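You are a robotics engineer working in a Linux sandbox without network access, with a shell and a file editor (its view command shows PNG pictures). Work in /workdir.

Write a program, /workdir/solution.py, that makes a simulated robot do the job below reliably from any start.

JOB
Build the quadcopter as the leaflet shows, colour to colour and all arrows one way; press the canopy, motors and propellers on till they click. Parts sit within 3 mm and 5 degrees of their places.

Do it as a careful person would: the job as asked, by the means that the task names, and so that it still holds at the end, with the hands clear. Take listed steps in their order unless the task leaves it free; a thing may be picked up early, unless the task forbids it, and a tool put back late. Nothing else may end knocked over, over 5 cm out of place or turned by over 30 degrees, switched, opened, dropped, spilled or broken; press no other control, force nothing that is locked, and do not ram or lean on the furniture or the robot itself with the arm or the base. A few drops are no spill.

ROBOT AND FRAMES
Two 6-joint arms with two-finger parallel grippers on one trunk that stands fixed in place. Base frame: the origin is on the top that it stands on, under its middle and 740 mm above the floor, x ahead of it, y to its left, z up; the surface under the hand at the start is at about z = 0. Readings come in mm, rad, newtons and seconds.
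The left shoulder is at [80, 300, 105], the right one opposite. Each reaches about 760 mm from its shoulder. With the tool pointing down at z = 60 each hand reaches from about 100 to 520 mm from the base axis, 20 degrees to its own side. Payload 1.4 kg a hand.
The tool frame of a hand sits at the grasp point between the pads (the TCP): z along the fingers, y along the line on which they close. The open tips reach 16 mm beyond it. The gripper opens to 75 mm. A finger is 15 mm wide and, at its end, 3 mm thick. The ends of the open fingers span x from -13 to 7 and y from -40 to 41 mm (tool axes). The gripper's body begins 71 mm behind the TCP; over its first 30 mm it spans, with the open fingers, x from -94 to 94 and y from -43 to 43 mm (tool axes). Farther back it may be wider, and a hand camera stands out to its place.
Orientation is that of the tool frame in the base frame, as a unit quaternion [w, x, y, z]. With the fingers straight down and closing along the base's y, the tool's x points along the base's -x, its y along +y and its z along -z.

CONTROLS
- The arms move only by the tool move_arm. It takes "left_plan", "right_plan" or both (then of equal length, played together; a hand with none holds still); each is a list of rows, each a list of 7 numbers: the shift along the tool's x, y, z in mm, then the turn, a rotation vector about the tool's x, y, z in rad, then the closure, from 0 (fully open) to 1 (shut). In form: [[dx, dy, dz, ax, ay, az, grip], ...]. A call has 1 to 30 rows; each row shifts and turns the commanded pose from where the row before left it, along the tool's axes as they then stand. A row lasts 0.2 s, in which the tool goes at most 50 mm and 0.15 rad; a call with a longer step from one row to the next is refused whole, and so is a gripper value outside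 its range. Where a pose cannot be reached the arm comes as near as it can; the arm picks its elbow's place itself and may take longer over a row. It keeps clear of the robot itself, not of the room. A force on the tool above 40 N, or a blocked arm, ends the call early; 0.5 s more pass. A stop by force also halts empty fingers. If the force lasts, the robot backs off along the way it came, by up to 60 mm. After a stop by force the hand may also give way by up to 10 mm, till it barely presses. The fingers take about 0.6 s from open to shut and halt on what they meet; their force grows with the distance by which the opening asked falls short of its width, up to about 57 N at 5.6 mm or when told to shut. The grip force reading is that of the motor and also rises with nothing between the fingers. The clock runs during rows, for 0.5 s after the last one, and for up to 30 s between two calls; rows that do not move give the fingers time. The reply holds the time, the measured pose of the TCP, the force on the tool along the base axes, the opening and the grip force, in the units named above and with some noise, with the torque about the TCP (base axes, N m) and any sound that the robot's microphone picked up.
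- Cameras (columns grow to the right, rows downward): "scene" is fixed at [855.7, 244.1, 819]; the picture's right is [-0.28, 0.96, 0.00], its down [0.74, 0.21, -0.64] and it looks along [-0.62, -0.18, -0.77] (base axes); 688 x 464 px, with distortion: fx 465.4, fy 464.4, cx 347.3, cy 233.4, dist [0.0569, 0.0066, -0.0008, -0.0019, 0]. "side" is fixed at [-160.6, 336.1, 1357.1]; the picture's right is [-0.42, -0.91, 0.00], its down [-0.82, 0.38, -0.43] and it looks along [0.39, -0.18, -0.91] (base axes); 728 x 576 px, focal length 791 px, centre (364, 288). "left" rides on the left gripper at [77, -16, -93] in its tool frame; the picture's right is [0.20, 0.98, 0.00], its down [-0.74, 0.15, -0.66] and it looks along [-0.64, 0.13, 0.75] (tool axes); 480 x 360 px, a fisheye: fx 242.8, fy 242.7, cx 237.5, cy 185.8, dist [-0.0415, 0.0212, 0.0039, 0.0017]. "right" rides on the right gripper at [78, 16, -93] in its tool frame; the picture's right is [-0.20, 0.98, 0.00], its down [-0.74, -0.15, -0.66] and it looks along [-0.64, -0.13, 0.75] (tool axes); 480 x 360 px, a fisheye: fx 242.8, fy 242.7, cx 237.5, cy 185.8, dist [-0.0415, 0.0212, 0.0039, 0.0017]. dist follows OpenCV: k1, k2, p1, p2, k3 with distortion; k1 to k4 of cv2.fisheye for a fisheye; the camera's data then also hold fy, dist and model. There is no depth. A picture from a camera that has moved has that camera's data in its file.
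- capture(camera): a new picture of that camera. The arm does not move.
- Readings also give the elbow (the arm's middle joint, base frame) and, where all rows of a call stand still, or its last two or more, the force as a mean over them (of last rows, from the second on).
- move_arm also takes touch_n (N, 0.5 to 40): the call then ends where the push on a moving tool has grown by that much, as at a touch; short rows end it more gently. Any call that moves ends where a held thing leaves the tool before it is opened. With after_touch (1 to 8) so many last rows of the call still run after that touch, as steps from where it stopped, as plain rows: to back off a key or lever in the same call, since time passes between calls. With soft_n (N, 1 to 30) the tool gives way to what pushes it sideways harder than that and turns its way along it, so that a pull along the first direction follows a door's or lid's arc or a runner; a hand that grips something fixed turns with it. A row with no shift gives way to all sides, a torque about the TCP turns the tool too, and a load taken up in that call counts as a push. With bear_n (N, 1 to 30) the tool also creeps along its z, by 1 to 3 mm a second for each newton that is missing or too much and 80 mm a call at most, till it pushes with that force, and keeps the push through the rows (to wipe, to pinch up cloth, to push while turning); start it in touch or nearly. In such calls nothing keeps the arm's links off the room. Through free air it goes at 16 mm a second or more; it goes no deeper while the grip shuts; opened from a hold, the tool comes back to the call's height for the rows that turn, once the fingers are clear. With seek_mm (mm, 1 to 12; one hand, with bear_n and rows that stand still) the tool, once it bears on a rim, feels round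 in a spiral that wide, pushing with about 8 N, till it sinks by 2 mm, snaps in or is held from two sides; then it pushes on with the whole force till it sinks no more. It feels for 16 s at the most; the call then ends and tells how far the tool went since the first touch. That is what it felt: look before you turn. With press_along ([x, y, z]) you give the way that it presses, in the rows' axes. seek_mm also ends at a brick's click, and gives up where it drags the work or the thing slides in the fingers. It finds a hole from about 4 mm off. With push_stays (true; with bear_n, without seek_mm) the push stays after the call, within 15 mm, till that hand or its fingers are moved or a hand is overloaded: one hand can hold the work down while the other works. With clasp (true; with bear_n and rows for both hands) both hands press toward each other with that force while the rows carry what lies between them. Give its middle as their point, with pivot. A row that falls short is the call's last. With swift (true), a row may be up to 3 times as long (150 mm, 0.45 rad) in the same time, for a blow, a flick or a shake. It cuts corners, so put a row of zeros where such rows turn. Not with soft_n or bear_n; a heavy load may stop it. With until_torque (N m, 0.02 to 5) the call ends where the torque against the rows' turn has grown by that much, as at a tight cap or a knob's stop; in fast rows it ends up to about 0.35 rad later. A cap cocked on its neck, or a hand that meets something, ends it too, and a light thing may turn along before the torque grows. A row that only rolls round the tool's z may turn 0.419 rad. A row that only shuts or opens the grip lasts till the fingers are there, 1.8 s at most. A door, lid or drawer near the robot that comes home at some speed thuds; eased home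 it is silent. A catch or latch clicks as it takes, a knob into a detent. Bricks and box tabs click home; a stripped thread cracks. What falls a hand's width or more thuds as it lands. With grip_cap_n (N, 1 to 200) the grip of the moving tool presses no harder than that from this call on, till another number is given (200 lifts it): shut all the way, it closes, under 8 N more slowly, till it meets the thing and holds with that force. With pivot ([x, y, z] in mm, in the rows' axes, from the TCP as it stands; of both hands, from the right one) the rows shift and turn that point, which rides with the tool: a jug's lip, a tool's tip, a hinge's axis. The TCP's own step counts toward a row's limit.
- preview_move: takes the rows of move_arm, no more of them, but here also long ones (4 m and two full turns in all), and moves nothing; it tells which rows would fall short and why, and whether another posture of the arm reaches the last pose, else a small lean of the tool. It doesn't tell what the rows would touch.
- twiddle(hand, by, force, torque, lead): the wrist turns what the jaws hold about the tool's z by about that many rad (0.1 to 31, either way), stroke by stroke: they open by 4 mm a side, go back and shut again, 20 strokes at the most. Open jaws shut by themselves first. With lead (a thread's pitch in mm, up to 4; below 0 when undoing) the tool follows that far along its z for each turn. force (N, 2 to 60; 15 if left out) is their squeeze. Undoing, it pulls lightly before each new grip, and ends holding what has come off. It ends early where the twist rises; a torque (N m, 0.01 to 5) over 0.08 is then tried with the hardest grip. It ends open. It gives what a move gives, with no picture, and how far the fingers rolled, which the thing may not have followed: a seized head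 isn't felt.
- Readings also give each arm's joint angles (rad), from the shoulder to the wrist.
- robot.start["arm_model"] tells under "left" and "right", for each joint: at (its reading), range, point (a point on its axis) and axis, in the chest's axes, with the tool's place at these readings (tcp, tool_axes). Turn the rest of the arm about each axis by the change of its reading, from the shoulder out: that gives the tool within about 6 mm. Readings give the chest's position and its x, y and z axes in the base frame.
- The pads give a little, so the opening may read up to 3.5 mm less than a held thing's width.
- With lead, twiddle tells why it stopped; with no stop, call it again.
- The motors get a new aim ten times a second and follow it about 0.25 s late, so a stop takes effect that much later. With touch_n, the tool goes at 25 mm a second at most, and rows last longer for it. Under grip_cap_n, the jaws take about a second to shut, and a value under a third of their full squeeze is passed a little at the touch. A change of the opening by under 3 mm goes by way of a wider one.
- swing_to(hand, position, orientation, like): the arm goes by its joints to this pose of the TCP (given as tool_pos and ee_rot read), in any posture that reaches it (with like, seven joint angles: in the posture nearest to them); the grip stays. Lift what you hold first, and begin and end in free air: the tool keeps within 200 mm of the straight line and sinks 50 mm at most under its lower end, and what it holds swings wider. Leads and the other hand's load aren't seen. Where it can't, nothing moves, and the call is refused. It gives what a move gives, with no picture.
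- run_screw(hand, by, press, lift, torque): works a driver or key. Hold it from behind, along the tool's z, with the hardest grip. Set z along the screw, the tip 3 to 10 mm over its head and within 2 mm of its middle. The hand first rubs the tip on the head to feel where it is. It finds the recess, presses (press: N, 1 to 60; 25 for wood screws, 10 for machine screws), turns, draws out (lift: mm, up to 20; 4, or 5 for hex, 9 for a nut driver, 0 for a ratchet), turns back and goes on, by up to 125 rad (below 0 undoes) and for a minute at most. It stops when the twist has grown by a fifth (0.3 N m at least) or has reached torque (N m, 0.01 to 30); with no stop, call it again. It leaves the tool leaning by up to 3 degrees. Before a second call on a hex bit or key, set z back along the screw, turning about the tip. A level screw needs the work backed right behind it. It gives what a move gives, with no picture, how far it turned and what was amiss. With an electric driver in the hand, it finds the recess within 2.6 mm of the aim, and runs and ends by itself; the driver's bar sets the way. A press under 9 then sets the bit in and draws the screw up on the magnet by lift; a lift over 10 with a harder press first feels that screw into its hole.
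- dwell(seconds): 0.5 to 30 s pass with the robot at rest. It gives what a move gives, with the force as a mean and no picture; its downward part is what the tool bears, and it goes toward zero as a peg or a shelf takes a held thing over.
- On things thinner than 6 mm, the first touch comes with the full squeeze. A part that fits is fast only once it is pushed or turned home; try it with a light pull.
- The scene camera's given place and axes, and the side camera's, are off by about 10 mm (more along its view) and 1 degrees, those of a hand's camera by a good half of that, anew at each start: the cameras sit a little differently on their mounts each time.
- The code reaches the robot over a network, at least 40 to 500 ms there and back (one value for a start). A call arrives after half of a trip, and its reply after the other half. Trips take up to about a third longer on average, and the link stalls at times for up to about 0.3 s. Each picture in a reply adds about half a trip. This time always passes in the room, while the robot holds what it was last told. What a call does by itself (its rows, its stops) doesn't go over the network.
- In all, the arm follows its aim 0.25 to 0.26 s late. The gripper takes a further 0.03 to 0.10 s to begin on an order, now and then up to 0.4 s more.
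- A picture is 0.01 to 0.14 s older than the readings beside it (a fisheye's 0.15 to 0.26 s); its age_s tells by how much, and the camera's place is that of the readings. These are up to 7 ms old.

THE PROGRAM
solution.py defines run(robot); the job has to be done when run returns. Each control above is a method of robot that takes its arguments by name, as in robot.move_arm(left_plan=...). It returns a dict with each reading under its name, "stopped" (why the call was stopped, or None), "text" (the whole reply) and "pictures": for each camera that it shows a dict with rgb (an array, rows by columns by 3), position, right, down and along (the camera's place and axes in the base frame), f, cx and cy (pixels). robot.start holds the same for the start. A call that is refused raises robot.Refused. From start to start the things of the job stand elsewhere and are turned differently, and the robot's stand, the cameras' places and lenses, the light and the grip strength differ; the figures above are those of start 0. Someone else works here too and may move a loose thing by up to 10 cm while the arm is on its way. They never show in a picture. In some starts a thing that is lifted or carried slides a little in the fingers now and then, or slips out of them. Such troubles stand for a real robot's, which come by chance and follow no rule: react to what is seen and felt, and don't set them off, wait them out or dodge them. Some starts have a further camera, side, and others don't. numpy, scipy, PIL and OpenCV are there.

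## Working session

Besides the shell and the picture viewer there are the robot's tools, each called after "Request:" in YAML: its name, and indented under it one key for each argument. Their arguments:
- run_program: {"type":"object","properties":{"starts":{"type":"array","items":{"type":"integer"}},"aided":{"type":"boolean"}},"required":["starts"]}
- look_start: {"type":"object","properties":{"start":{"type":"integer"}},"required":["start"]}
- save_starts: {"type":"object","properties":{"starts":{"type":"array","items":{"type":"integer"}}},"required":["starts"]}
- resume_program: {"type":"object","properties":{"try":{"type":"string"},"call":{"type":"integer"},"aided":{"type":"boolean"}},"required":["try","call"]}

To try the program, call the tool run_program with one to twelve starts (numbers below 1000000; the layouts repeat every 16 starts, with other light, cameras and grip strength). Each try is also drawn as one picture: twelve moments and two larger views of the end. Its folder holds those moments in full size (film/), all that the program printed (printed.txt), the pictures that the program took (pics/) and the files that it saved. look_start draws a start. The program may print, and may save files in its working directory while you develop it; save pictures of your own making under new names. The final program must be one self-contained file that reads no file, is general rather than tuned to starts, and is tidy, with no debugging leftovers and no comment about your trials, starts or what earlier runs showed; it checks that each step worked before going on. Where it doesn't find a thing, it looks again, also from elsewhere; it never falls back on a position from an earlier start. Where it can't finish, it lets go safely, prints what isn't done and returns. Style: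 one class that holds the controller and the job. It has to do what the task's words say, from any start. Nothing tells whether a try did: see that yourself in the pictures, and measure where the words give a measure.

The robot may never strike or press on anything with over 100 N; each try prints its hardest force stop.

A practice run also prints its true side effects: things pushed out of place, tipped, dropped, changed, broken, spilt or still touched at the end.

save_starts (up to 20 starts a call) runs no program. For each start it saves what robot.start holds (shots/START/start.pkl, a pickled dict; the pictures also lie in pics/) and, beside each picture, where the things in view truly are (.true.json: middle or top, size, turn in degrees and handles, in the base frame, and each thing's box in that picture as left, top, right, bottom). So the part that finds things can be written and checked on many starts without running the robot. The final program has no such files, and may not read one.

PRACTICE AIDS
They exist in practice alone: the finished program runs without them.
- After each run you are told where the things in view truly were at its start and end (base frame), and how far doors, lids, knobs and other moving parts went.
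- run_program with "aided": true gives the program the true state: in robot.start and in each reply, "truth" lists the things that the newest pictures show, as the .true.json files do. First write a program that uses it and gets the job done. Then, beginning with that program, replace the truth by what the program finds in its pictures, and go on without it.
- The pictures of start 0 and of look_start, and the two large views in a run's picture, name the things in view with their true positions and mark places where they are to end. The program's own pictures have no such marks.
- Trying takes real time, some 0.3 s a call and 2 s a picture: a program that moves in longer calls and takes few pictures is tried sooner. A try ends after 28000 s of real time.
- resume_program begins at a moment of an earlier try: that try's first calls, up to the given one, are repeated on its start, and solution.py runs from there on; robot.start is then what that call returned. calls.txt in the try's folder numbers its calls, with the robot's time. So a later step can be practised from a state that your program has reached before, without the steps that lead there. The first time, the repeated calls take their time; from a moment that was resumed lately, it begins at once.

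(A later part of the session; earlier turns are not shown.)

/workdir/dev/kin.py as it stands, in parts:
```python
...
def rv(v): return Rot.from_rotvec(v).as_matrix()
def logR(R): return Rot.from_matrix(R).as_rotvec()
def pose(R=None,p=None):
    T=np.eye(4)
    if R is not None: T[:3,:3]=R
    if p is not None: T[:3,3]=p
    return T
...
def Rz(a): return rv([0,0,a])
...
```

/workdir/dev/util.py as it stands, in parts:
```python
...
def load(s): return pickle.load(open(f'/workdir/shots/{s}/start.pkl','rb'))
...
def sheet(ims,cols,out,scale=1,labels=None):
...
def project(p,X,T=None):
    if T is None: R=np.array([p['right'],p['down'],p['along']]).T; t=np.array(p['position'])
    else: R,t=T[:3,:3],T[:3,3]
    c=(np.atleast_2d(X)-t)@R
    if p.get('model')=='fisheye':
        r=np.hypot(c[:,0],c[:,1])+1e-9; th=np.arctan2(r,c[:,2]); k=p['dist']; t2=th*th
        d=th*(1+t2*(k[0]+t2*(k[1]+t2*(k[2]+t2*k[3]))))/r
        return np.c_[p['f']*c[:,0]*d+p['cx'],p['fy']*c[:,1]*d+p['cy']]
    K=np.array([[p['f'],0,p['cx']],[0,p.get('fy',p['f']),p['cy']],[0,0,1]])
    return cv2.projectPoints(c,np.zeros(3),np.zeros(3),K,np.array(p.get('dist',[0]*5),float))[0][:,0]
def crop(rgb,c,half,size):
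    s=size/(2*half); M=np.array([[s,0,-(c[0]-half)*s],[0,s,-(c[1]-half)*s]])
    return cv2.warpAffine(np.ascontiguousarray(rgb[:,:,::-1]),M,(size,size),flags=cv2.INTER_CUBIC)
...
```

View /workdir/v/a.png

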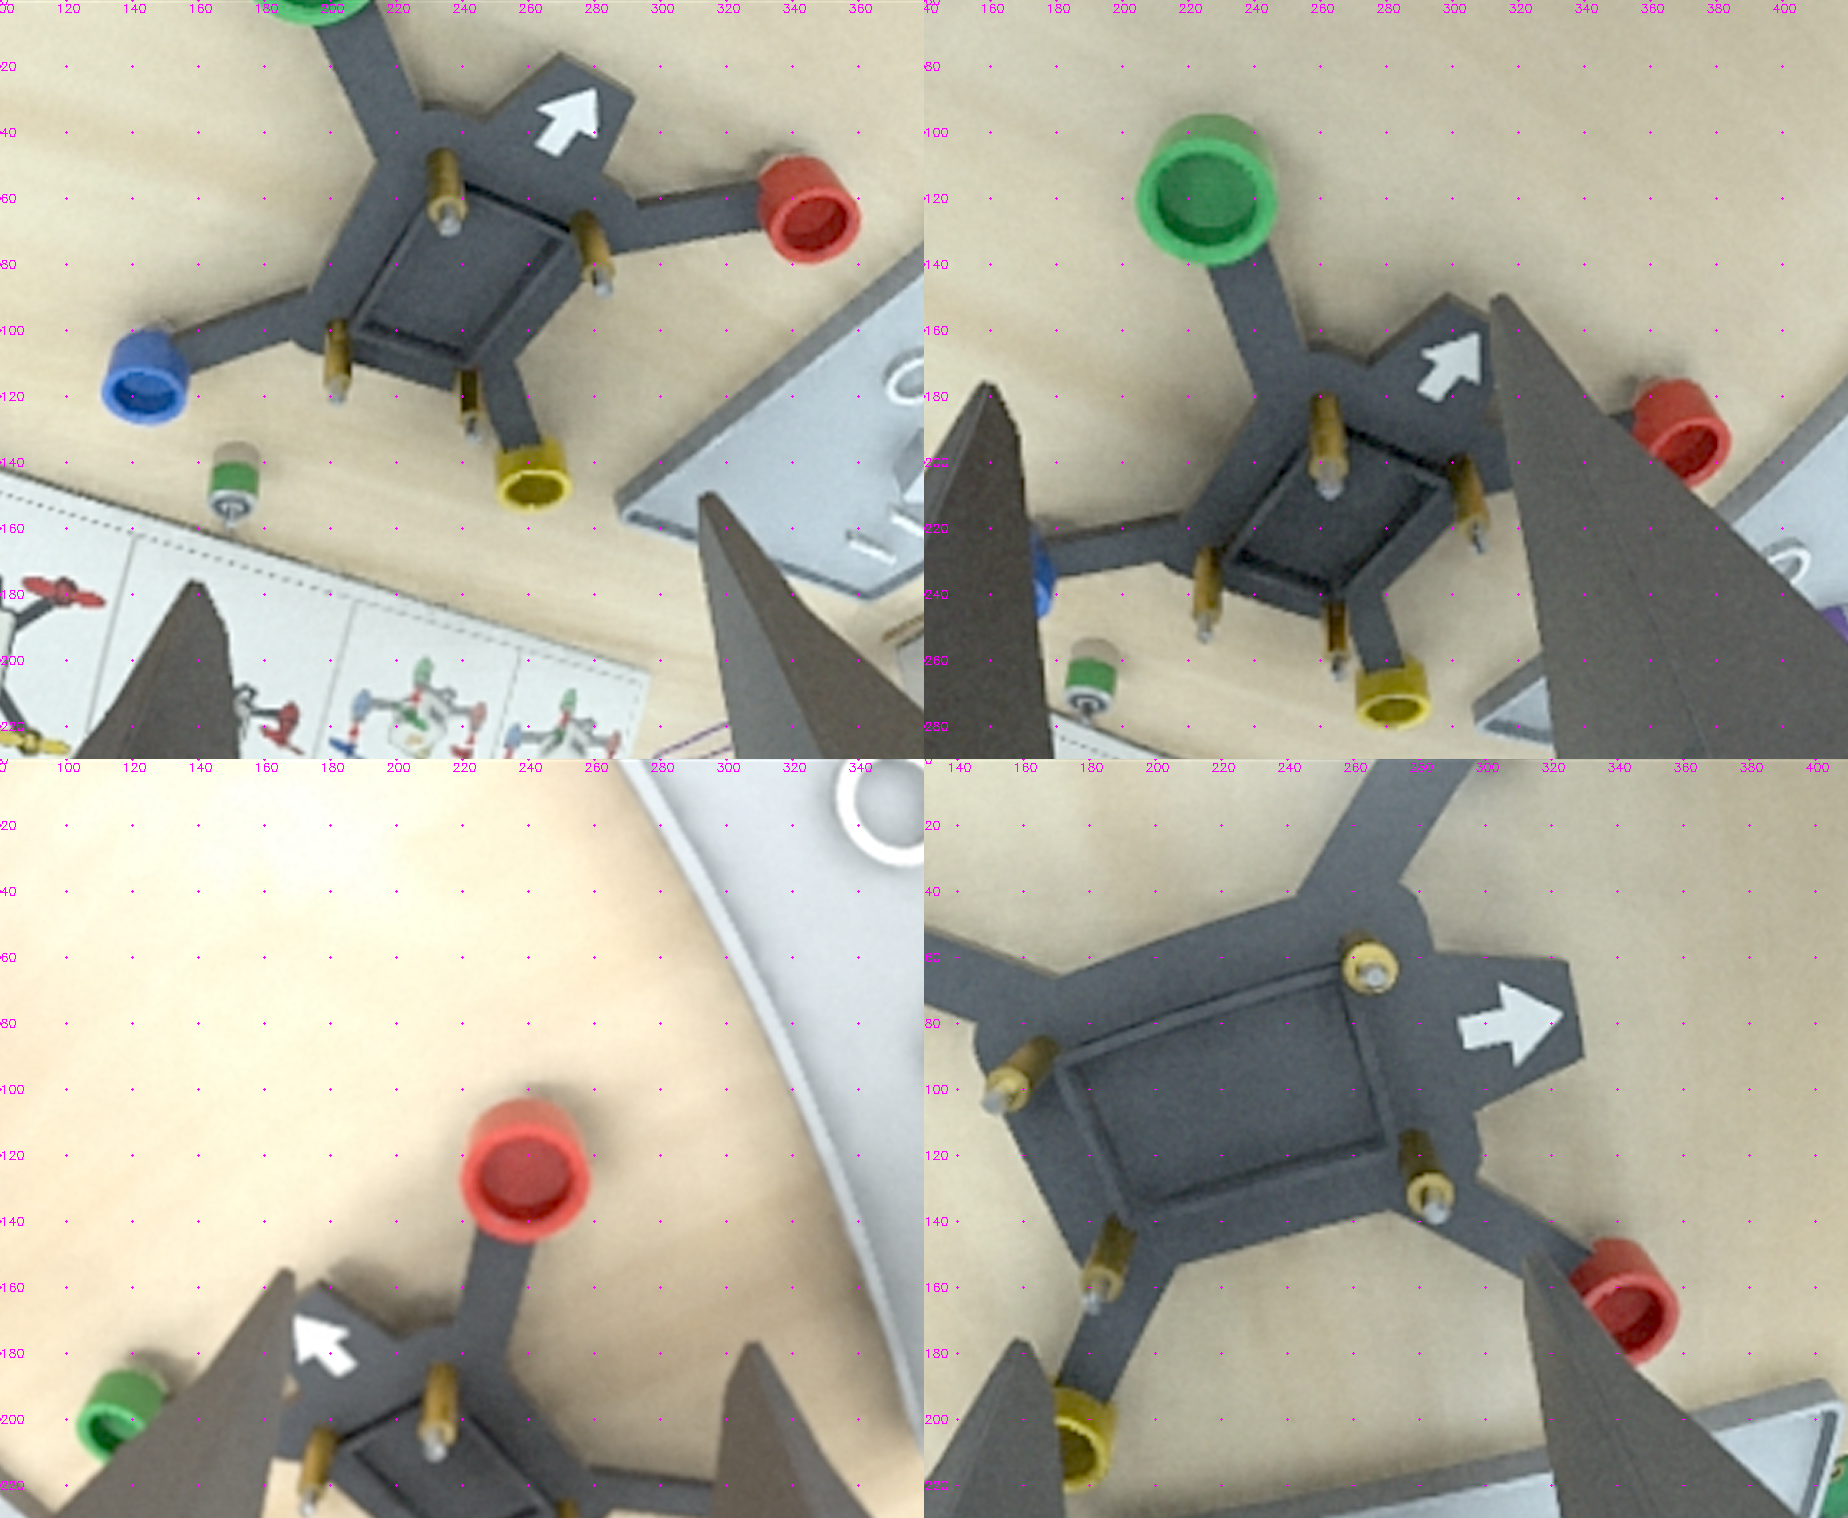

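```bash
cd /workdir/dev; cat > vis.py <<'E'
import numpy as np, cv2
from scipy.spatial import ConvexHull
from kin import *
inv=np.linalg.inv
def apply(T,X): return X@T[:3,:3].T+T[:3,3]
def unit(v): return v/(np.linalg.norm(v,axis=-1,keepdims=True)+1e-12)
def nudge(T,d): return pose(rv(d[3:])@T[:3,:3],T[:3,3]+d[:3])
def gap(A,B): return np.r_[A[:3,3]-B[:3,3],logR(A[:3,:3]@B[:3,:3].T)]
def ramp(x,a,b): return np.clip((x-a)/(b-a),0,1)
PAINTS=['plain','red','green','yellow','blue','purple','dark','white']
class Shape:
    def __init__(s,solids):
        s.solids=solids; V=[];E=[];N=[];planes=[];s.first=[];own=[];n=0
        for k,(pts,paint) in enumerate(solids):
            hull=ConvexHull(pts); eq=hull.equations
            for f,(tri,nb) in enumerate(zip(hull.simplices,hull.neighbors)):
                for c,g in enumerate(nb):
                    if g>f and eq[f,:3]@eq[g,:3]<.99999:
                        E.append(np.delete(tri,c)+n); N.append([eq[f,:3],eq[g,:3]]); own.append(k)
            s.first.append(sum(map(len,planes))); planes.append(np.unique(eq.round(5),axis=0)); V.append(pts); n+=len(pts)
        s.V=np.vstack(V); s.E=np.array(E); s.N=np.array(N); s.own=np.array(own); s.planes=np.vstack(planes).astype(np.float32)
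        s.sharp=(s.N[:,0]*s.N[:,1]).sum(1)<.75
        s.paint=np.array([PAINTS.index(p.split()[-1]) for _,p in solids]+[0])
        s.shade=np.array([p.startswith('shaded') for _,p in solids]+[False])
    def cast(s,T,origin,dirs):
        o=((origin-T[:3,3])@T[:3,:3]).astype(np.float32); d=(dirs@T[:3,:3]).astype(np.float32)
        den=s.planes[:,:3]@d.T+np.float32(1e-9); t=-(s.planes[:,:3]@o+s.planes[:,3])[:,None]/den
        a=np.maximum.reduceat(np.where(den<0,t,-1e6),s.first); b=np.minimum.reduceat(np.where(den>0,t,1e6),s.first)
        a[(a>b)|(a<0)]=1e6; k=a.argmin(0); dist=a.min(0)
        return dist,np.where(dist<1e6,k,-1)
class View:
    def __init__(s,p,T=None):
        s.p=p; s.T=pose(Rot.from_matrix(np.array([p['right'],p['down'],p['along']]).T).as_matrix(),p['position']) if T is None else T
        s.f=np.array([p['f'],p.get('fy',p['f'])]); s.c=np.array([p['cx'],p['cy']]); s.k=np.array(p.get('dist',[0]*5),float); s.fish=p.get('model')=='fisheye'
        s.rgb=p['rgb'].astype(np.float32); h,w=s.rgb.shape[:2]; s.size=np.array([w,h])
        r,g,b=cv2.split(cv2.GaussianBlur(s.rgb,(0,0),.6)+6); v=np.maximum(np.maximum(r,g),b); lv=np.log(v)*1.6
        s.maps=np.stack([0*r,ramp(1-np.maximum(g,b)/r,.27,.5),ramp(1-np.maximum(r,b)/g,.06,.25),ramp(1-b/np.minimum(r,g),.36,.6)*ramp(g/r,.42,.52)*ramp(r/g,.8,.9),
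            ramp(1-np.maximum(r,g)/b,.15,.32)*ramp(g/r,.88,.98),ramp(1-g/np.minimum(r,b),.06,.2)*ramp(b/r,1,1.15),-lv,np.log(b)*1.6])
        y,x=np.mgrid[:h,:w]; s.valid=(x>1)&(y>1)&(x<w-2)&(y<h-2)
        if s.fish: s.valid&=(np.hypot(x-s.c[0],y-s.c[1])<1.12*s.f[0])&(y<.86*h)
        s.clear=s.valid
    def pixel(s,X):
        c=(X-s.T[:3,3])@s.T[:3,:3]; k=s.k
        if s.fish:
            r=np.hypot(c[...,0],c[...,1])+1e-9; th=np.minimum(np.arctan2(r,c[...,2]),1.6); t=th*th
            return c[...,:2]*(th*(1+t*(k[0]+t*(k[1]+t*(k[2]+t*k[3]))))/r)[...,None]*s.f+s.c
        x,y=c[...,0]/c[...,2],c[...,1]/c[...,2]; t=x*x+y*y; d=1+t*(k[0]+t*(k[1]+t*k[4]))
        return np.stack([x*d+2*k[2]*x*y+k[3]*(t+2*x*x),y*d+k[2]*(t+2*y*y)+2*k[3]*x*y],-1)*s.f+s.c
    def rays(s,uv):
        u=((uv-s.c)/s.f).reshape(-1,1,2).astype(float)
        u=(cv2.fisheye if s.fish else cv2).undistortPoints(u,np.eye(3),s.k)[:,0]
        return unit(np.c_[u,np.ones(len(u))])@s.T[:3,:3].T
    def ground(s,uv,z):
        d=s.rays(uv); o=s.T[:3,3]; return o+d*((z-o[2])/np.minimum(d[:,2],-1e-3))[:,None]
    def index(s,uv):
        i=np.clip(np.rint(uv).astype(int),0,s.size-1); return i[...,1],i[...,0]
    def mask(s,shape,T,grow=0):
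        m=np.zeros(s.valid.shape,np.uint8); V=apply(T,shape.V); o=s.T[:3,3]
        for pts,_ in shape.solids:
            P=apply(T,pts)
            for tri in ConvexHull(P).simplices:
                a=P[tri]; b=np.roll(a,-1,0); t=np.linspace(0,1,4,endpoint=False)[:,None]
                cv2.fillPoly(m,[np.rint(s.pixel((a[:,None]+t*(b-a)[:,None]).reshape(-1,3))).astype(np.int32)],1)
        return cv2.dilate(m,cv2.getStructuringElement(cv2.MORPH_ELLIPSE,(2*grow+1,)*2))>0
class Outline:
    """Visible colour edges of a shape in a view."""
    def __init__(s,view,shape,T,others=(),step=2.):
        s.view=view; o=view.T[:3,3]; V=apply(T,shape.V); a,b=V[shape.E[:,0]],V[shape.E[:,1]]
        front=np.einsum('efk,ek->ef',shape.N@T[:3,:3].T,o-a)>0
        e=np.flatnonzero((front[:,0]!=front[:,1])|(front.all(1)&shape.sharp))
        L=np.minimum(np.linalg.norm(view.pixel(a[e])-view.pixel(b[e]),axis=1),300); n=np.maximum(np.rint(L/step),1).astype(int)
        t=np.concatenate([(np.arange(k)+.5)/k for k in n]); w=np.repeat(L/n/2,n); e=np.repeat(e,n)
        X=a[e]+t[:,None]*(b[e]-a[e]); uv=view.pixel(X); tan=unit(view.pixel(X+.01*(b[e]-a[e]))-uv); nor=tan[:,::-1]*[1,-1]
        k=view.clear[view.index(uv)]&(w>.1); e,t,w,X,uv,nor=[x[k] for x in (e,t,w,X,uv,nor)]; m=len(e)
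        paint=np.zeros((2,0),int); shade=np.zeros(0); k=np.zeros(0,bool)
        if m:
            d=view.rays(np.vstack([uv,uv-.8*nor,uv+.8*nor])); dist,solid=shape.cast(T,o,d); paint=shape.paint[solid]; shade=shape.shade[solid]
            for sh,U in others:
                d2,s2=sh.cast(U,o,d); near=d2<dist; dist=np.where(near,d2,dist); paint=np.where(near,sh.paint[s2],paint); shade=shade&~near; solid=np.where(near,-1,solid)
            paint=paint[m:].reshape(2,m); shade=shade[m:].reshape(2,m).astype(int); shade=(shade[0]-shade[1])*(paint[0]==paint[1])
            k=(dist[:m]>np.linalg.norm(X-o,axis=1)-1.5)&((paint[0]!=paint[1])|(shade!=0))&(solid[m:].reshape(2,m)==shape.own[e]).any(0)
            paint=np.where(shade!=0,np.where([shade>0,shade<0],PAINTS.index('dark'),0),paint)
        s.e,s.t,s.w,s.X,s.uv,s.n=[x[k] for x in (e,t,w,X,uv,nor)]; s.paint=paint[:,k]; s.local=apply(inv(T),s.X)
    def contrast(s,uv):
        v=s.view; n=1.5*s.n[:,None]; a=v.index(uv-n); b=v.index(uv+n); p,q=s.paint[:,:,None]
        one=np.clip(v.maps[(p,*a)]-v.maps[(p,*b)],-1,1); two=np.clip(v.maps[(q,*b)]-v.maps[(q,*a)],-1,1)
        wp,wq=[np.where(x==0,0,np.where(x<6,1,.25)) for x in (p,q)]
        return (one*wp+two*wq)/(wp+wq)*(v.clear[a]&v.clear[b])
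    def shift(s,reach):
        g=np.arange(-reach,reach+.1,1.5); d=np.stack(np.meshgrid(g,g),-1).reshape(-1,2)
        sc=s.w@s.contrast(s.uv[:,None]+d); return d[np.argmax(sc*(1-.1*(d*d).sum(1)/reach**2))]
    def match(s,reach,shift=0):
        g=np.arange(-reach-1,reach+1.1,.5); uv=(s.uv+shift)[:,None]+g[:,None]*s.n[:,None]; tan=(s.n[:,::-1]*[1,-1])[:,None]
        prof=sum(cv2.remap(s.view.rgb,(uv+k*tan).astype(np.float32),None,cv2.INTER_CUBIC) for k in (-.7,0,.7))/3
        grad=np.linalg.norm(prof[:,3:]-prof[:,:-3],axis=2); g=(g[3:]+g[:-3])/2
        a,b,c=grad[:,:-2],grad[:,1:-1],grad[:,2:]; off=g[1:-1]+.25*(a-c)/np.minimum(a-2*b+c,-1e-3)*((b>=a)&(b>c))
        at=(s.uv+shift)[:,None]+off[...,None]*s.n[:,None]; con=s.contrast(at)*((b>=a)&(b>c))*ramp(b,4,12)
        k=np.argmax(con*(1-.4*(g[1:-1]/reach)**2)*b**.25,1); i=np.arange(len(k))
        s.found=at[i,k]; s.good=ramp(con[i,k],.15,.5); lum=prof.sum(2); s.dl=(lum[i,k+4]-lum[i,k+1])/(b[i,k]*1.73+1e-6)
    def rows(s,T):
        X=apply(T,s.local); uv=s.view.pixel(X); g=np.stack([((s.view.pixel(X+.01*e)-uv)*s.n).sum(1)*100 for e in np.eye(3)],1)
        return ((s.found-uv)*s.n).sum(1),np.c_[g,np.cross(X-T[:3,3],g)]
def fit(view,shape,T0,cov,others=(),search=0,reaches=(5,3,2),step=2.):
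    T=T0; I0=inv(cov); H=I0
    for it,reach in enumerate(reaches):
        o=Outline(view,shape,T,others,step)
        if len(o.w)<8: return T0,cov,0.,o
        o.match(reach,o.shift(search) if search and it==0 else 0)
        for k in range(5):
            r,J=o.rows(T); scale=1e3 if (k==0 and it==0) else max(reach/2/(k+1),.5)
            w=o.w*o.good/(1+(r/scale)**2)**2/.6**2; H=I0+J.T@(w[:,None]*J)
            T=nudge(T,np.linalg.solve(H,J.T@(w*r)-I0@gap(T,T0)))
    r,_=o.rows(T); o.r=r
    return T,inv(H),float(o.w@(o.good*(np.abs(r)<1))/o.w.sum()),o
def ring(r,z,x=0,y=0,n=20):
    a=np.arange(n)*2*np.pi/n; r=r*(1+(np.pi/n)**2/3); return np.c_[x+r*np.cos(a),y+r*np.sin(a),np.full(n,z)]
def rod(r,z0,z1,x=0,y=0,n=20,r1=None): return np.vstack([ring(r,z0,x,y,n),ring(r1 or r,z1,x,y,n)])
def prism(xy,z0,z1): return np.array([[x,y,z] for z in (z0,z1) for x,y in xy],float)
def oblong(a,b,r=0,x=0,y=0):
    if not r: return [(x+i*a,y+j*b) for i in (1,-1) for j in (1,-1)]
    return [(x+i*(a-r+r*np.cos(t)),y+j*(b-r+r*np.sin(t))) for i in (1,-1) for j in (1,-1) for t in np.linspace(0,np.pi/2,4)]
def arrow(tip,neck,tail,head,stem,z,paint):
    return [(prism([(0,tip),(head,neck),(-head,neck)],z,z+.1),paint),(prism([(i*stem,y) for i in (1,-1) for y in (neck-.5,tail)],z,z+.1),paint)]
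E
cat > models.py <<'E'
from vis import *
CUPS={'red':(-1,-1),'green':(1,-1),'yellow':(-1,1),'blue':(1,1)}
def frame(c=62,ro=12,ri=9,z0=8,zt=22,zb=8,zd=12,a=28,b=38,rr=8,aw=6,zab=8,zat=12,nw0=14,nw1=9,ny=60,px=18,py=27,pr=3.5,pz=35,tip=-58,neck=-49,tail=-41,head=7,stem=3,pinr=1.8,ax=0.):
    S=[(prism(oblong(a,b,rr),zb,zd),'dark'),(prism([(i*w,-y) for i in (1,-1) for w,y in ((nw0,b-1),(nw1,ny))],zb,zd),'dark')]+arrow(tip,neck,tail,head,stem,zd,'white')
    for col,(i,j) in CUPS.items():
        S+=[(rod(ro,z0,zt,i*c,j*c),col),(rod(ri,zt,zt+.05,i*c,j*c),'shaded '+col),
            (prism([(i*(d+e+k*aw*.7071),j*(d-e-k*aw*.7071)) for d,e in ((20,ax),(c-7,0)) for k in (1,-1)],zab,zat),'dark'),
            (rod(pr,zd,pz,i*px,j*py,10),'yellow'),(rod(pinr,pz,42.5,i*px,j*py,8),'plain')]
    return S
def fingers(w=75,xf=6.,xb0=-6.,t0=2.5,z1=-11.,xb1=-25.,t1=7.,z2=-50.,xb2=-55.,t2=26.,z3=-62.,t3=26.,xf1=6.,xf2=6.,y0=0.,y1=0.,y2=0.,tb=2.,zb0=16.):
    S=[]
    secs=[[(xf,y0,16),(xf,t0,16),(xb0,y0,zb0),(xb0,tb,zb0)],[(xf1,y1,z1),(xf1,t1,z1),(xb1,y1,z1),(xb1,y1+4,z1)],[(xf2,y2,z2),(xf2,t2,z2),(xb2,y2,z2),(xb2,y2+8,z2)],[(xf2,y2,z3),(xf2,t3,z3),(xb2-15,y2,z3),(xb2-15,y2+8,z3)]]
    for s in (1,-1):
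        for a,b in zip(secs,secs[1:]): S.append(((np.array(a+b)+[0,w/2,0])*[1,s,1],'dark'))
    return S
def motor(col='red',r=8.5,b0=8.5,b1=19.,zt=21.,ro=6.6,ri=3.2,sr=1.8):
    return [(rod(8.3,0,zt-1),'plain'),(rod(8.3,zt-1,zt,r1=7.5),'plain'),(rod(r,b0,b1),col),(rod(ro,zt,zt+.05),'dark'),(rod(ri,zt,zt+.1,n=12),'plain'),(rod(sr,zt,30,n=8),'plain')]
def prop(col='blue',r=5.5,zh=15.,rt=3.,zt=16.5,zb=12.,pitch=.25,x0=4.,w0=1.5,w1=4.6,w2=6.2,w3=5.8,w4=3.8,w5=1.5,x5=36.):
    S=[(np.vstack([rod(r,0,zh,n=12),ring(rt,zt,n=12)]),col)]
    B=np.array([(x,k*w,zb+k*w*pitch+d) for x,w in ((x0,w0),(11,w1),(19,w2),(26,w3),(32,w4),(x5,w5)) for k in (1,-1) for d in (-.5,.5)])
    return S+[(B,col),(B*[-1,-1,1],col)]
def battery(a=14.1,bb=11.,h=18.1,ch=1.5):
    sec=lambda a,h,ys,z0:np.array([(i*x,y,z) for i in (1,-1) for y in ys for x,z in ((a-ch,z0),(a,ch),(a,h-ch),(a-ch,h))])
    return [(sec(a-.1,h-.1,(-22,22),.1),'plain'),(sec(a,h,(-bb,bb),0),'purple')]
def board(a=23.5,b=33.,rr=4.,t=2.,px=18.,py=27.,ro=4.,ri=2.3,ca=10.,cb=10.,cy=8.,tip=-30.,neck=-18.,tail=-7.,head=9.,stem=3.5,kx=17.,ky=0.,ka=3.,kb=5.5,kh=1.5):
    S=[(prism(oblong(a,b,rr),0,t),'green'),(prism(oblong(ca,cb,0,0,cy),t,14),'plain')]+arrow(tip,neck,tail,head,stem,t,'white')
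    for i in (1,-1):
        S.append((prism(oblong(ka,kb,0,i*kx,ky),t,t+kh),'dark'))
        for j in (1,-1): S+=[(rod(ro,t,t+.05,i*px,j*py,12),'plain')]
    return S
def canopy(a=27.5,b=37.,rr=7.,zs=38.,a1=27.5,b1=37.,ins=4.,h=44.5,tip=-20.,neck=-3.,tail=14.,head=13.,stem=5.,vy=0.,vb=14.,v0=14.,vd=5.,vh=2.5,wa=14.,w0=20.,w1=32.):
    lay=lambda a,b,r,z:prism(oblong(a,b,r),z,z)[:16]
    S=[(np.vstack([lay(a,b,rr,0),lay(a1,b1,rr,zs),lay(a1-.3*ins,b1-.3*ins,rr-.3*ins,zs+.7*(h-zs)),lay(a1-ins,b1-ins,rr-.7*ins,h)]),'white')]+arrow(tip,neck,tail,head,stem,h,'yellow')
    S+=[(prism(oblong(max(a,a1)+.1,vb,0,0,vy),v0+k*vd,v0+k*vd+vh),'dark') for k in range(4)]
    S.append((prism(oblong(wa,1,0,0,.9-max(b,b1)),w0,w1),'dark'))
    return S
def draw(view,outs,half=None,size=480,c=None):
    from util import crop
    uv=np.vstack([view.pixel(apply(T,o.local)) for o,T in outs])
    if c is None: c=(uv.max(0)+uv.min(0))/2 if len(uv) else view.c
    half=half or (np.ptp(uv,axis=0).max()/2+10 if len(uv) else 200); im=crop(view.p['rgb'],c,half,size); im=(255*(im/255.)**.75).astype(np.uint8); s=size/2/half
    for o,T in outs:
        if not len(o.w): continue
        u=view.pixel(apply(T,o.local)); ok=(o.good>.5)&(np.abs(o.rows(T)[0])<1) if hasattr(o,'good') else np.zeros(len(u),bool)
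        for p,k in zip(u,ok): cv2.circle(im,tuple(np.rint((p-c+half)*s*8).astype(int).tolist()),8,(255,255,0) if k else (255,0,255),-1,cv2.LINE_AA,3)
    return im
E
cat > f1.py <<'E'
from util import *; from models import *; import time
np.set_printoptions(precision=2,suppress=True,linewidth=200)
st,log=pickle.load(open('../runs/003_start8/log.pkl','rb'))
pics=[l for l in log if l[0]=='pic']
def meas(r,h): return pose(Rot.from_quat(np.roll(r[h+'_ee_rot'],-1)).as_matrix(),r[h+'_tool_pos'])
F=Shape(frame()); ims=[]; G=Shape(fingers(74.9))
for i in (7,9,11,13,15,17,19,21):
    l=pics[i]; v=View(l[3]); t=time.time()
    Tg,_,sg,og=fit(v,G,meas(l[4],l[1]),np.diag([6,6,6,.015,.015,.015])**2,search=15,reaches=(15,8,5,3,2))
    v.clear=v.valid&~v.mask(G,Tg,3)
    T0=pose(Rz(np.radians(-88)),[352,-13,0])
    T,P,sc,o=fit(v,F,T0,np.diag([10,10,10,.06,.06,.06])**2,search=30,reaches=(10,6,4,3,2))
    print(i,sg,sc,gap(T,T0)*[1,1,1,57,57,57],gap(inv(meas(l[4],l[1]))@Tg,np.eye(4))*[1,1,1,57,57,57],time.time()-t); ims.append(draw(v,[(o,T)]+([(og,Tg)] if i in (13,21) else []),size=620))
sheet(ims,3,'../v/a.png')
E
python3 f1.py
```

```text
7 0.2927000711694857 0.1589091949341051 [-3.47 -2.68 -0.84 -2.77  4.78  2.43] [ 0.38  2.97 -6.56  0.04  1.57 -0.71] 0.3448343276977539
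9 0.45535698467280783 0.14189468180384532 [ 1.98 -3.19  6.47  0.57  0.21  1.69] [ 4.31 -3.19 -9.02  0.78  0.23 -0.9 ] 0.3155057430267334
11 0.47223690493382264 0.5555454073361664 [-8.2  -3.76 15.82  1.1  -0.47  3.13] [ 5.32 -2.12 -9.45  0.84 -0.12 -1.13] 0.23375749588012695
13 0.4131502174347327 0.6274552498032698 [-7.52  0.61 21.1   1.83  0.1   3.03] [ 3.45 -3.5  -6.79  1.05 -0.24 -1.21] 0.22465229034423828
15 0.4047342334357041 0.444872833228197 [-3.98  2.26 14.59  2.65  4.61  3.23] [ 3.    1.89 -8.81 -0.78  2.89 -1.5 ] 0.23002862930297852
17 0.7186255247625835 0.47652757654195893 [ 1.07  2.25 10.26  0.36  0.02 -1.62] [-1.36  0.94 -6.88  0.58  1.23  0.09] 0.2951071262359619
19 0.7174389942237405 0.5608717480139254 [ 5.02 -2.13 11.62 -0.54 -1.2  -1.63] [-0.96  0.99 -6.26  0.27  1.8  -0.61] 0.24426746368408203
21 0.6587314343084111 0.6055928939407723 [ 3.56 -5.77 11.51 -1.39 -0.45 -2.28] [-1.16  1.68 -6.85  0.64  1.35 -0.12] 0.2476489543914795
```

View /workdir/v/a.png

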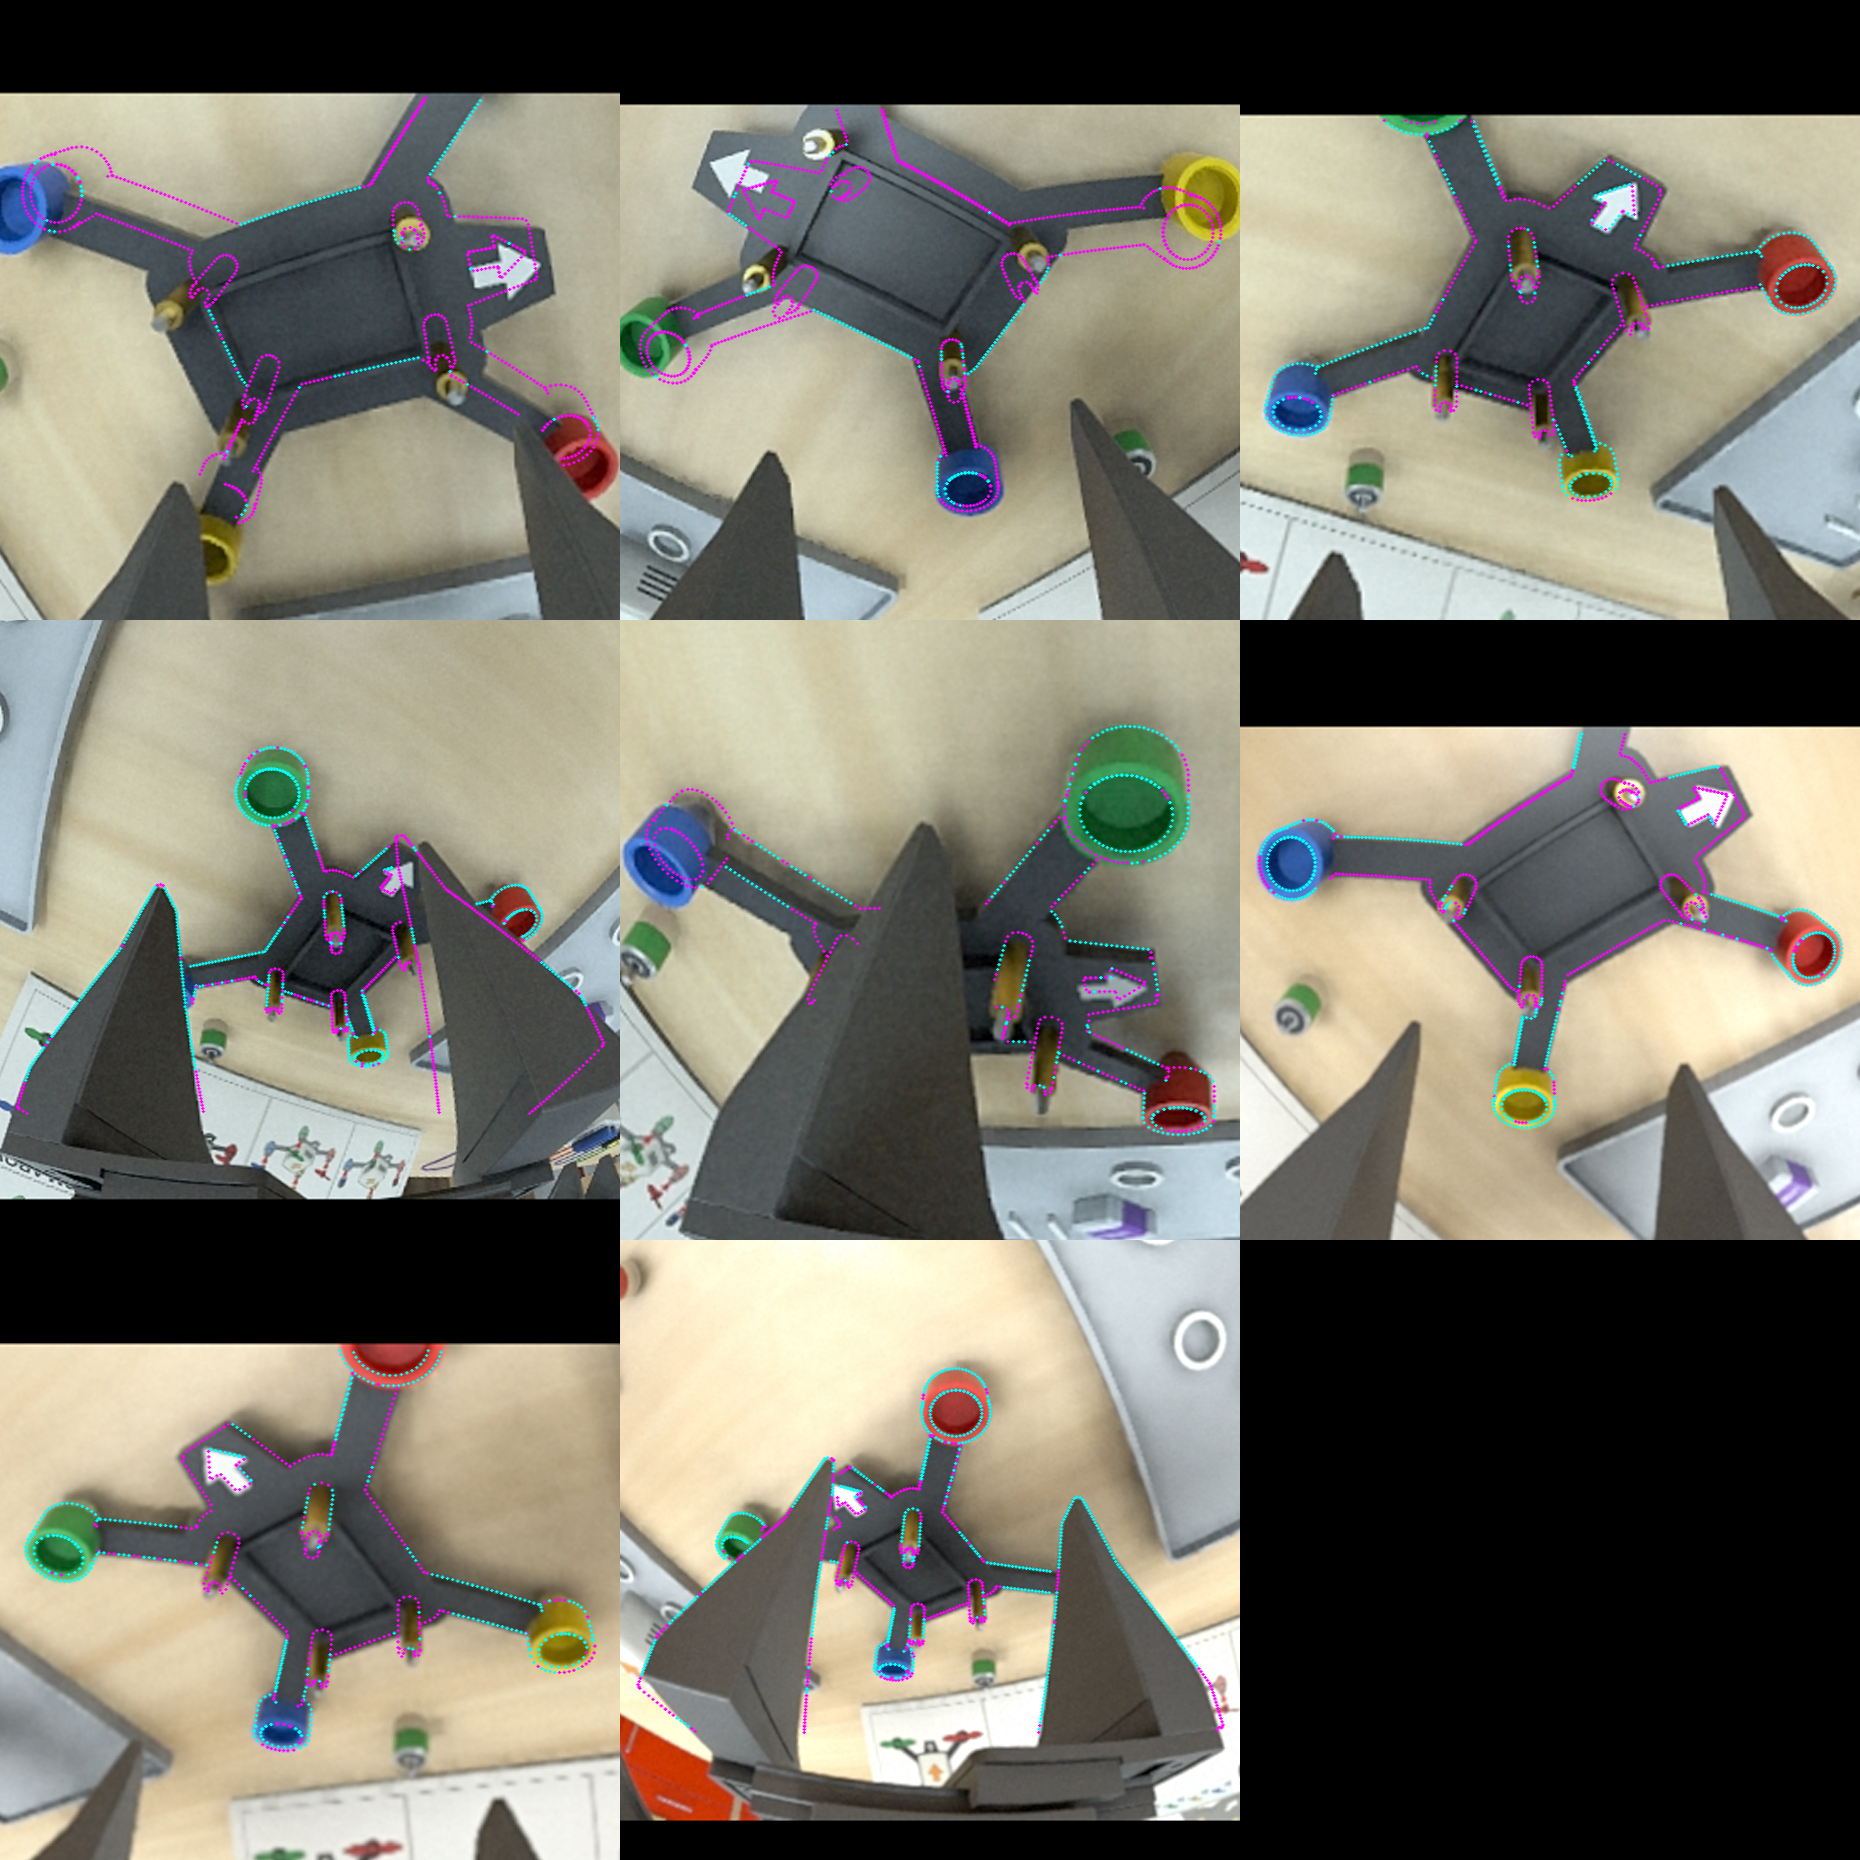

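```bash
cd /workdir/dev; python3 - <<'E'
s=open('vis.py').read()
s=s.replace('''    def shift(s,reach):
        g=np.arange(-reach,reach+.1,1.5); d=np.stack(np.meshgrid(g,g),-1).reshape(-1,2)
        sc=s.w@s.contrast(s.uv[:,None]+d); return d[np.argmax(sc*(1-.1*(d*d).sum(1)/reach**2))]
''','''    def shift(s,reach,depths=(0,)):
        g=np.arange(-reach,reach+.1,2); d=np.stack(np.meshgrid(g,g),-1).reshape(-1,2); best=(-1e9,0); ray=unit(s.X.mean(0)-s.view.T[:3,3])
        for z in depths:
            uv=s.view.pixel(s.X+z*ray); sc=s.w@s.contrast(uv[:,None]+d)*(1-.1*(d*d).sum(1)/reach**2)
            if sc.max()>best[0]: best=(sc.max(),uv-s.uv+d[np.argmax(sc)])
        return best[1]
''').replace("reaches=(5,3,2),step=2.)","reaches=(5,3,2),step=2.,depths=(0,))").replace("o.shift(search)","o.shift(search,depths)")
open('vis.py','w').write(s)
E
cat > ba.py <<'E'
from util import *; from models import *; import time, inspect
np.set_printoptions(precision=2,suppress=True,linewidth=200)
def meas(r,h): return pose(Rot.from_quat(np.roll(r[h+'_ee_rot'],-1)).as_matrix(),r[h+'_tool_pos'])
D=np.array([1,1,1,57.3,57.3,57.3])
def ba(fn,items,fixed=(),par=None,lens=False,its=(5,4,3,3,2,2,2),sig=3.,bias=True):
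    """items: dict(view,T,T0,cov,kw,cam)"""
    P={k:float(v.default) for k,v in inspect.signature(fn).parameters.items() if k not in ('col','w')}; P.update(par or {})
    names=[k for k in P if k not in fixed]; P0=dict(P); cams=sorted({i['cam'] for i in items}); B={c:0 for c in cams}
    n=len(names); N=n+5*len(cams)+6*len(items)
    for reach in its:
        H=np.zeros((N,N)); g=np.zeros(N); rs=[]
        for j,k in enumerate(names): H[j,j]+=1/sig**2; g[j]+=(P0[k]-P[k])/sig**2
        for c in range(len(cams)): H[n+5*c:n+5*c+5,n+5*c:n+5*c+5]+=np.diag([1 if bias else 1e12]+[1e-3 if lens else 1e12]*4)
        cache={}
        for m,it in enumerate(items):
            key=str(it['kw'])
            if key not in cache:
                sh=Shape(fn(**P,**it['kw'])); cache[key]=sh,[(np.vstack([p for p,_ in fn(**{**P,k:P[k]+.01},**it['kw'])])-sh.V)*100 for k in names]
            sh,dV=cache[key]; v=it['view']
            T,_,sc,o=fit(v,sh,it['T'],it['cov']*1e-9,reaches=(reach,)); T=it['T']; it['o']=o; it['sc']=sc
            if len(o.w)<8: continue
            r,J=o.rows(T); r=r+B[it['cam']]*o.dl; A=np.zeros((len(r),N)); E=sh.E[o.e]
            for j,d in enumerate(dV): A[:,j]=(((d[E[:,0]]*(1-o.t[:,None])+d[E[:,1]]*o.t[:,None])@T[:3,:3].T)*J[:,:3]).sum(1)
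            c=n+5*cams.index(it['cam']); u=o.uv-v.c; rad=(u*o.n).sum(1)
            A[:,c]=-o.dl; A[:,c+1]=rad/v.f[0]; A[:,c+2:c+4]=o.n; A[:,c+4]=rad*(u*u).sum(1)/v.f[0]**2/100
            a=n+5*len(cams)+6*m; A[:,a:a+6]=J; w=o.w*o.good/(1+(r/(reach/3))**2)**2/.5**2
            H+=A.T@(w[:,None]*A); g+=A.T@(w*r); rs.append(np.median(np.abs(r[o.good>.5])))
        for m,it in enumerate(items):
            a=n+5*len(cams)+6*m; I=inv(it['cov']); H[a:a+6,a:a+6]+=I; g[a:a+6]-=I@gap(it['T'],it['T0'])
        x=np.linalg.solve(H,g)
        for j,k in enumerate(names): P[k]+=x[j]
        for c,k in enumerate(cams): B[k]+=x[n+5*c]
        for m,it in enumerate(items):
            a=n+5*len(cams)+6*m; it['T']=nudge(it['T'],x[a:a+6]); c=n+5*cams.index(it['cam']); v=it['view']
            v.f=v.f+x[c+1]; v.c=v.c+x[c+2:c+4]; v.k[0]+=x[c+4]/100
    sd=np.sqrt(np.diag(inv(H)))
    print(fn.__name__,'med res',np.mean(rs).round(3),'score',np.array([i['sc'] for i in items])); print(', '.join(f'{k}={P[k]:.2f}({sd[j]:.2f})' for j,k in enumerate(names))); print('bias',{k:round(v,2) for k,v in B.items()})
    if lens:
        for c,k in enumerate(cams): v=[i['view'] for i in items if i['cam']==k][0]; print(k,v.f,v.c,v.k[0],sd[n+5*c:n+5*c+5])
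    return P
def show(items,out='../v/a.png',cols=4,size=460): sheet([draw(i['view'],[(i['o'],i['T'])],size=size) for i in items],cols,out)
E
cat > f2.py <<'E'
from ba import *
st,log=pickle.load(open('../runs/003_start8/log.pkl','rb'))
pics=[l for l in log if l[0]=='pic']
items=[]; cov=np.diag([8,8,8,.012,.012,.012])**2
def add(p,r,h,cam):
    v=View(p); v.T=inv(meas(r,h))@v.T; w=r[h+'_gripper_width']
    T,_,sc,o=fit(v,Shape(fingers(w)),np.eye(4),cov,search=30,reaches=(12,8,5,3),depths=range(-20,21,5),step=4)
    items.append(dict(view=v,T=T,T0=np.eye(4),cov=cov,kw=dict(w=w),cam=cam))
for s in range(16):
    d=load(s)
    for h in ('left','right'): add(d['pictures'][h],d,h,'c')
for l in pics[:5]: add(l[3],l[4],'right','c')
P=ba(fingers,items,sig=6,fixed=('xf',),par=dict(xf=6.5),bias=False)
for i in items: print(gap(inv(i['view'].T)@inv(i['T'])@i['view'].T,np.eye(4))*D,round(i['sc'],2))
show(items[:3]+items[-5:])
pickle.dump(P,open('fing.pkl','wb'))
E
python3 f2.py
```

```text
fingers med res 0.129 score [0.83 0.9  0.84 0.76 0.78 0.82 0.83 0.79 0.76 0.86 0.81 0.88 0.74 0.77 0.81 0.86 0.89 0.93 0.77 0.79 0.8  0.89 0.91 0.74 0.86 0.82 0.8  0.87 0.83 0.8  0.86 0.75 0.93 0.94 0.96 0.97 0.91]
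xb0=-5.45(0.09), t0=2.63(0.06), z1=-8.76(0.12), xb1=-27.32(0.13), t1=7.76(0.08), z2=-51.00(0.17), xb2=-68.40(0.33), t2=26.96(0.15), z3=-60.60(0.15), t3=27.02(0.15), xf1=5.56(0.10), xf2=4.23(0.20), y0=-0.23(0.05), y1=0.67(0.06), y2=4.13(0.08), tb=2.00(6.00), zb0=15.48(0.12)
bias {'c': np.float64(-0.0)}
[-9.17 -2.84  4.27 -0.73  1.53  0.42] 0.83
[-1.69 -1.13  8.65  0.09 -0.4  -0.05] 0.9
[-2.28 -3.98  3.53 -0.28  1.27  0.36] 0.84
[-2.18  3.61 -2.14 -0.21 -0.22 -0.31] 0.76
[  3.33  -3.45 -12.94   0.14   0.5    0.65] 0.78
[ 4.28  0.59  6.17 -0.31  0.11 -0.75] 0.82
[ 0.35 -7.89 -9.7  -0.01  0.31 -0.22] 0.83
[ 7.12 -0.47 -4.67 -0.72  0.02  0.02] 0.79
[ -3.49  -0.21 -10.79  -0.51   0.6    0.36] 0.76
[ 3.92 -2.83  0.53 -0.64 -0.73 -0.34] 0.86
[ 0.85 -0.96 -1.85  0.03  0.53  0.62] 0.81
[-2.52 -1.65  9.6   0.08  0.16  0.61] 0.88
[ 2.15  4.98 -4.65 -0.83  1.03  0.08] 0.74
[ -0.64  -2.13 -12.52  -0.75  -0.3    0.23] 0.77
[ 2.57  0.06  2.3  -0.56  0.65  0.4 ] 0.81
[ 2.06 -4.98  3.09 -0.12 -0.35 -0.12] 0.86
[-1.42 -6.97  4.19 -0.25  0.36  0.71] 0.89
[ 3.03 -4.74 17.34  0.29 -0.96 -0.24] 0.93
[-0.08  4.41 -4.83 -0.26  1.08  0.07] 0.77
[-1.7   5.81  7.62 -0.28 -0.58  0.09] 0.79
[ 1.81  1.09  1.44 -0.03  0.75  0.35] 0.8
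[-1.46 -1.53 10.47 -0.27 -0.92 -0.67] 0.89
[ -2.56 -12.46  12.67  -0.61   0.29   0.62] 0.91
[ 7.35  2.82 -2.83 -0.87 -0.33 -0.07] 0.74
[-8.28 -2.84  6.6  -0.65  0.6   0.23] 0.86
[ 3.44  0.07  0.31 -0.86 -0.07 -0.02] 0.82
[-0.37 -0.8   1.33  0.01  0.63  0.62] 0.8
[ 2.48  0.19  7.6  -0.17 -0.16  0.04] 0.87
[ 5.63 -6.12 -7.59 -0.79 -0.09  0.57] 0.83
[  3.15  -3.74 -10.07  -1.01  -0.05   0.3 ] 0.8
[-1.58  2.34 12.69 -0.29  0.35 -0.06] 0.86
[-0.25  5.54  2.74  0.15 -0.37 -0.38] 0.75
[ 3.71 -4.93 17.15  0.31 -1.13 -0.24] 0.93
[ 3.23 -5.45 17.32 -0.02 -1.02 -0.24] 0.94
[ 3.59 -6.15 17.43 -0.29 -1.19 -0.23] 0.96
[ 3.37 -7.36 17.95 -0.97 -1.18 -0.36] 0.97
[  3.38 -10.33   6.59  -1.58  -0.78  -0.49] 0.91
```

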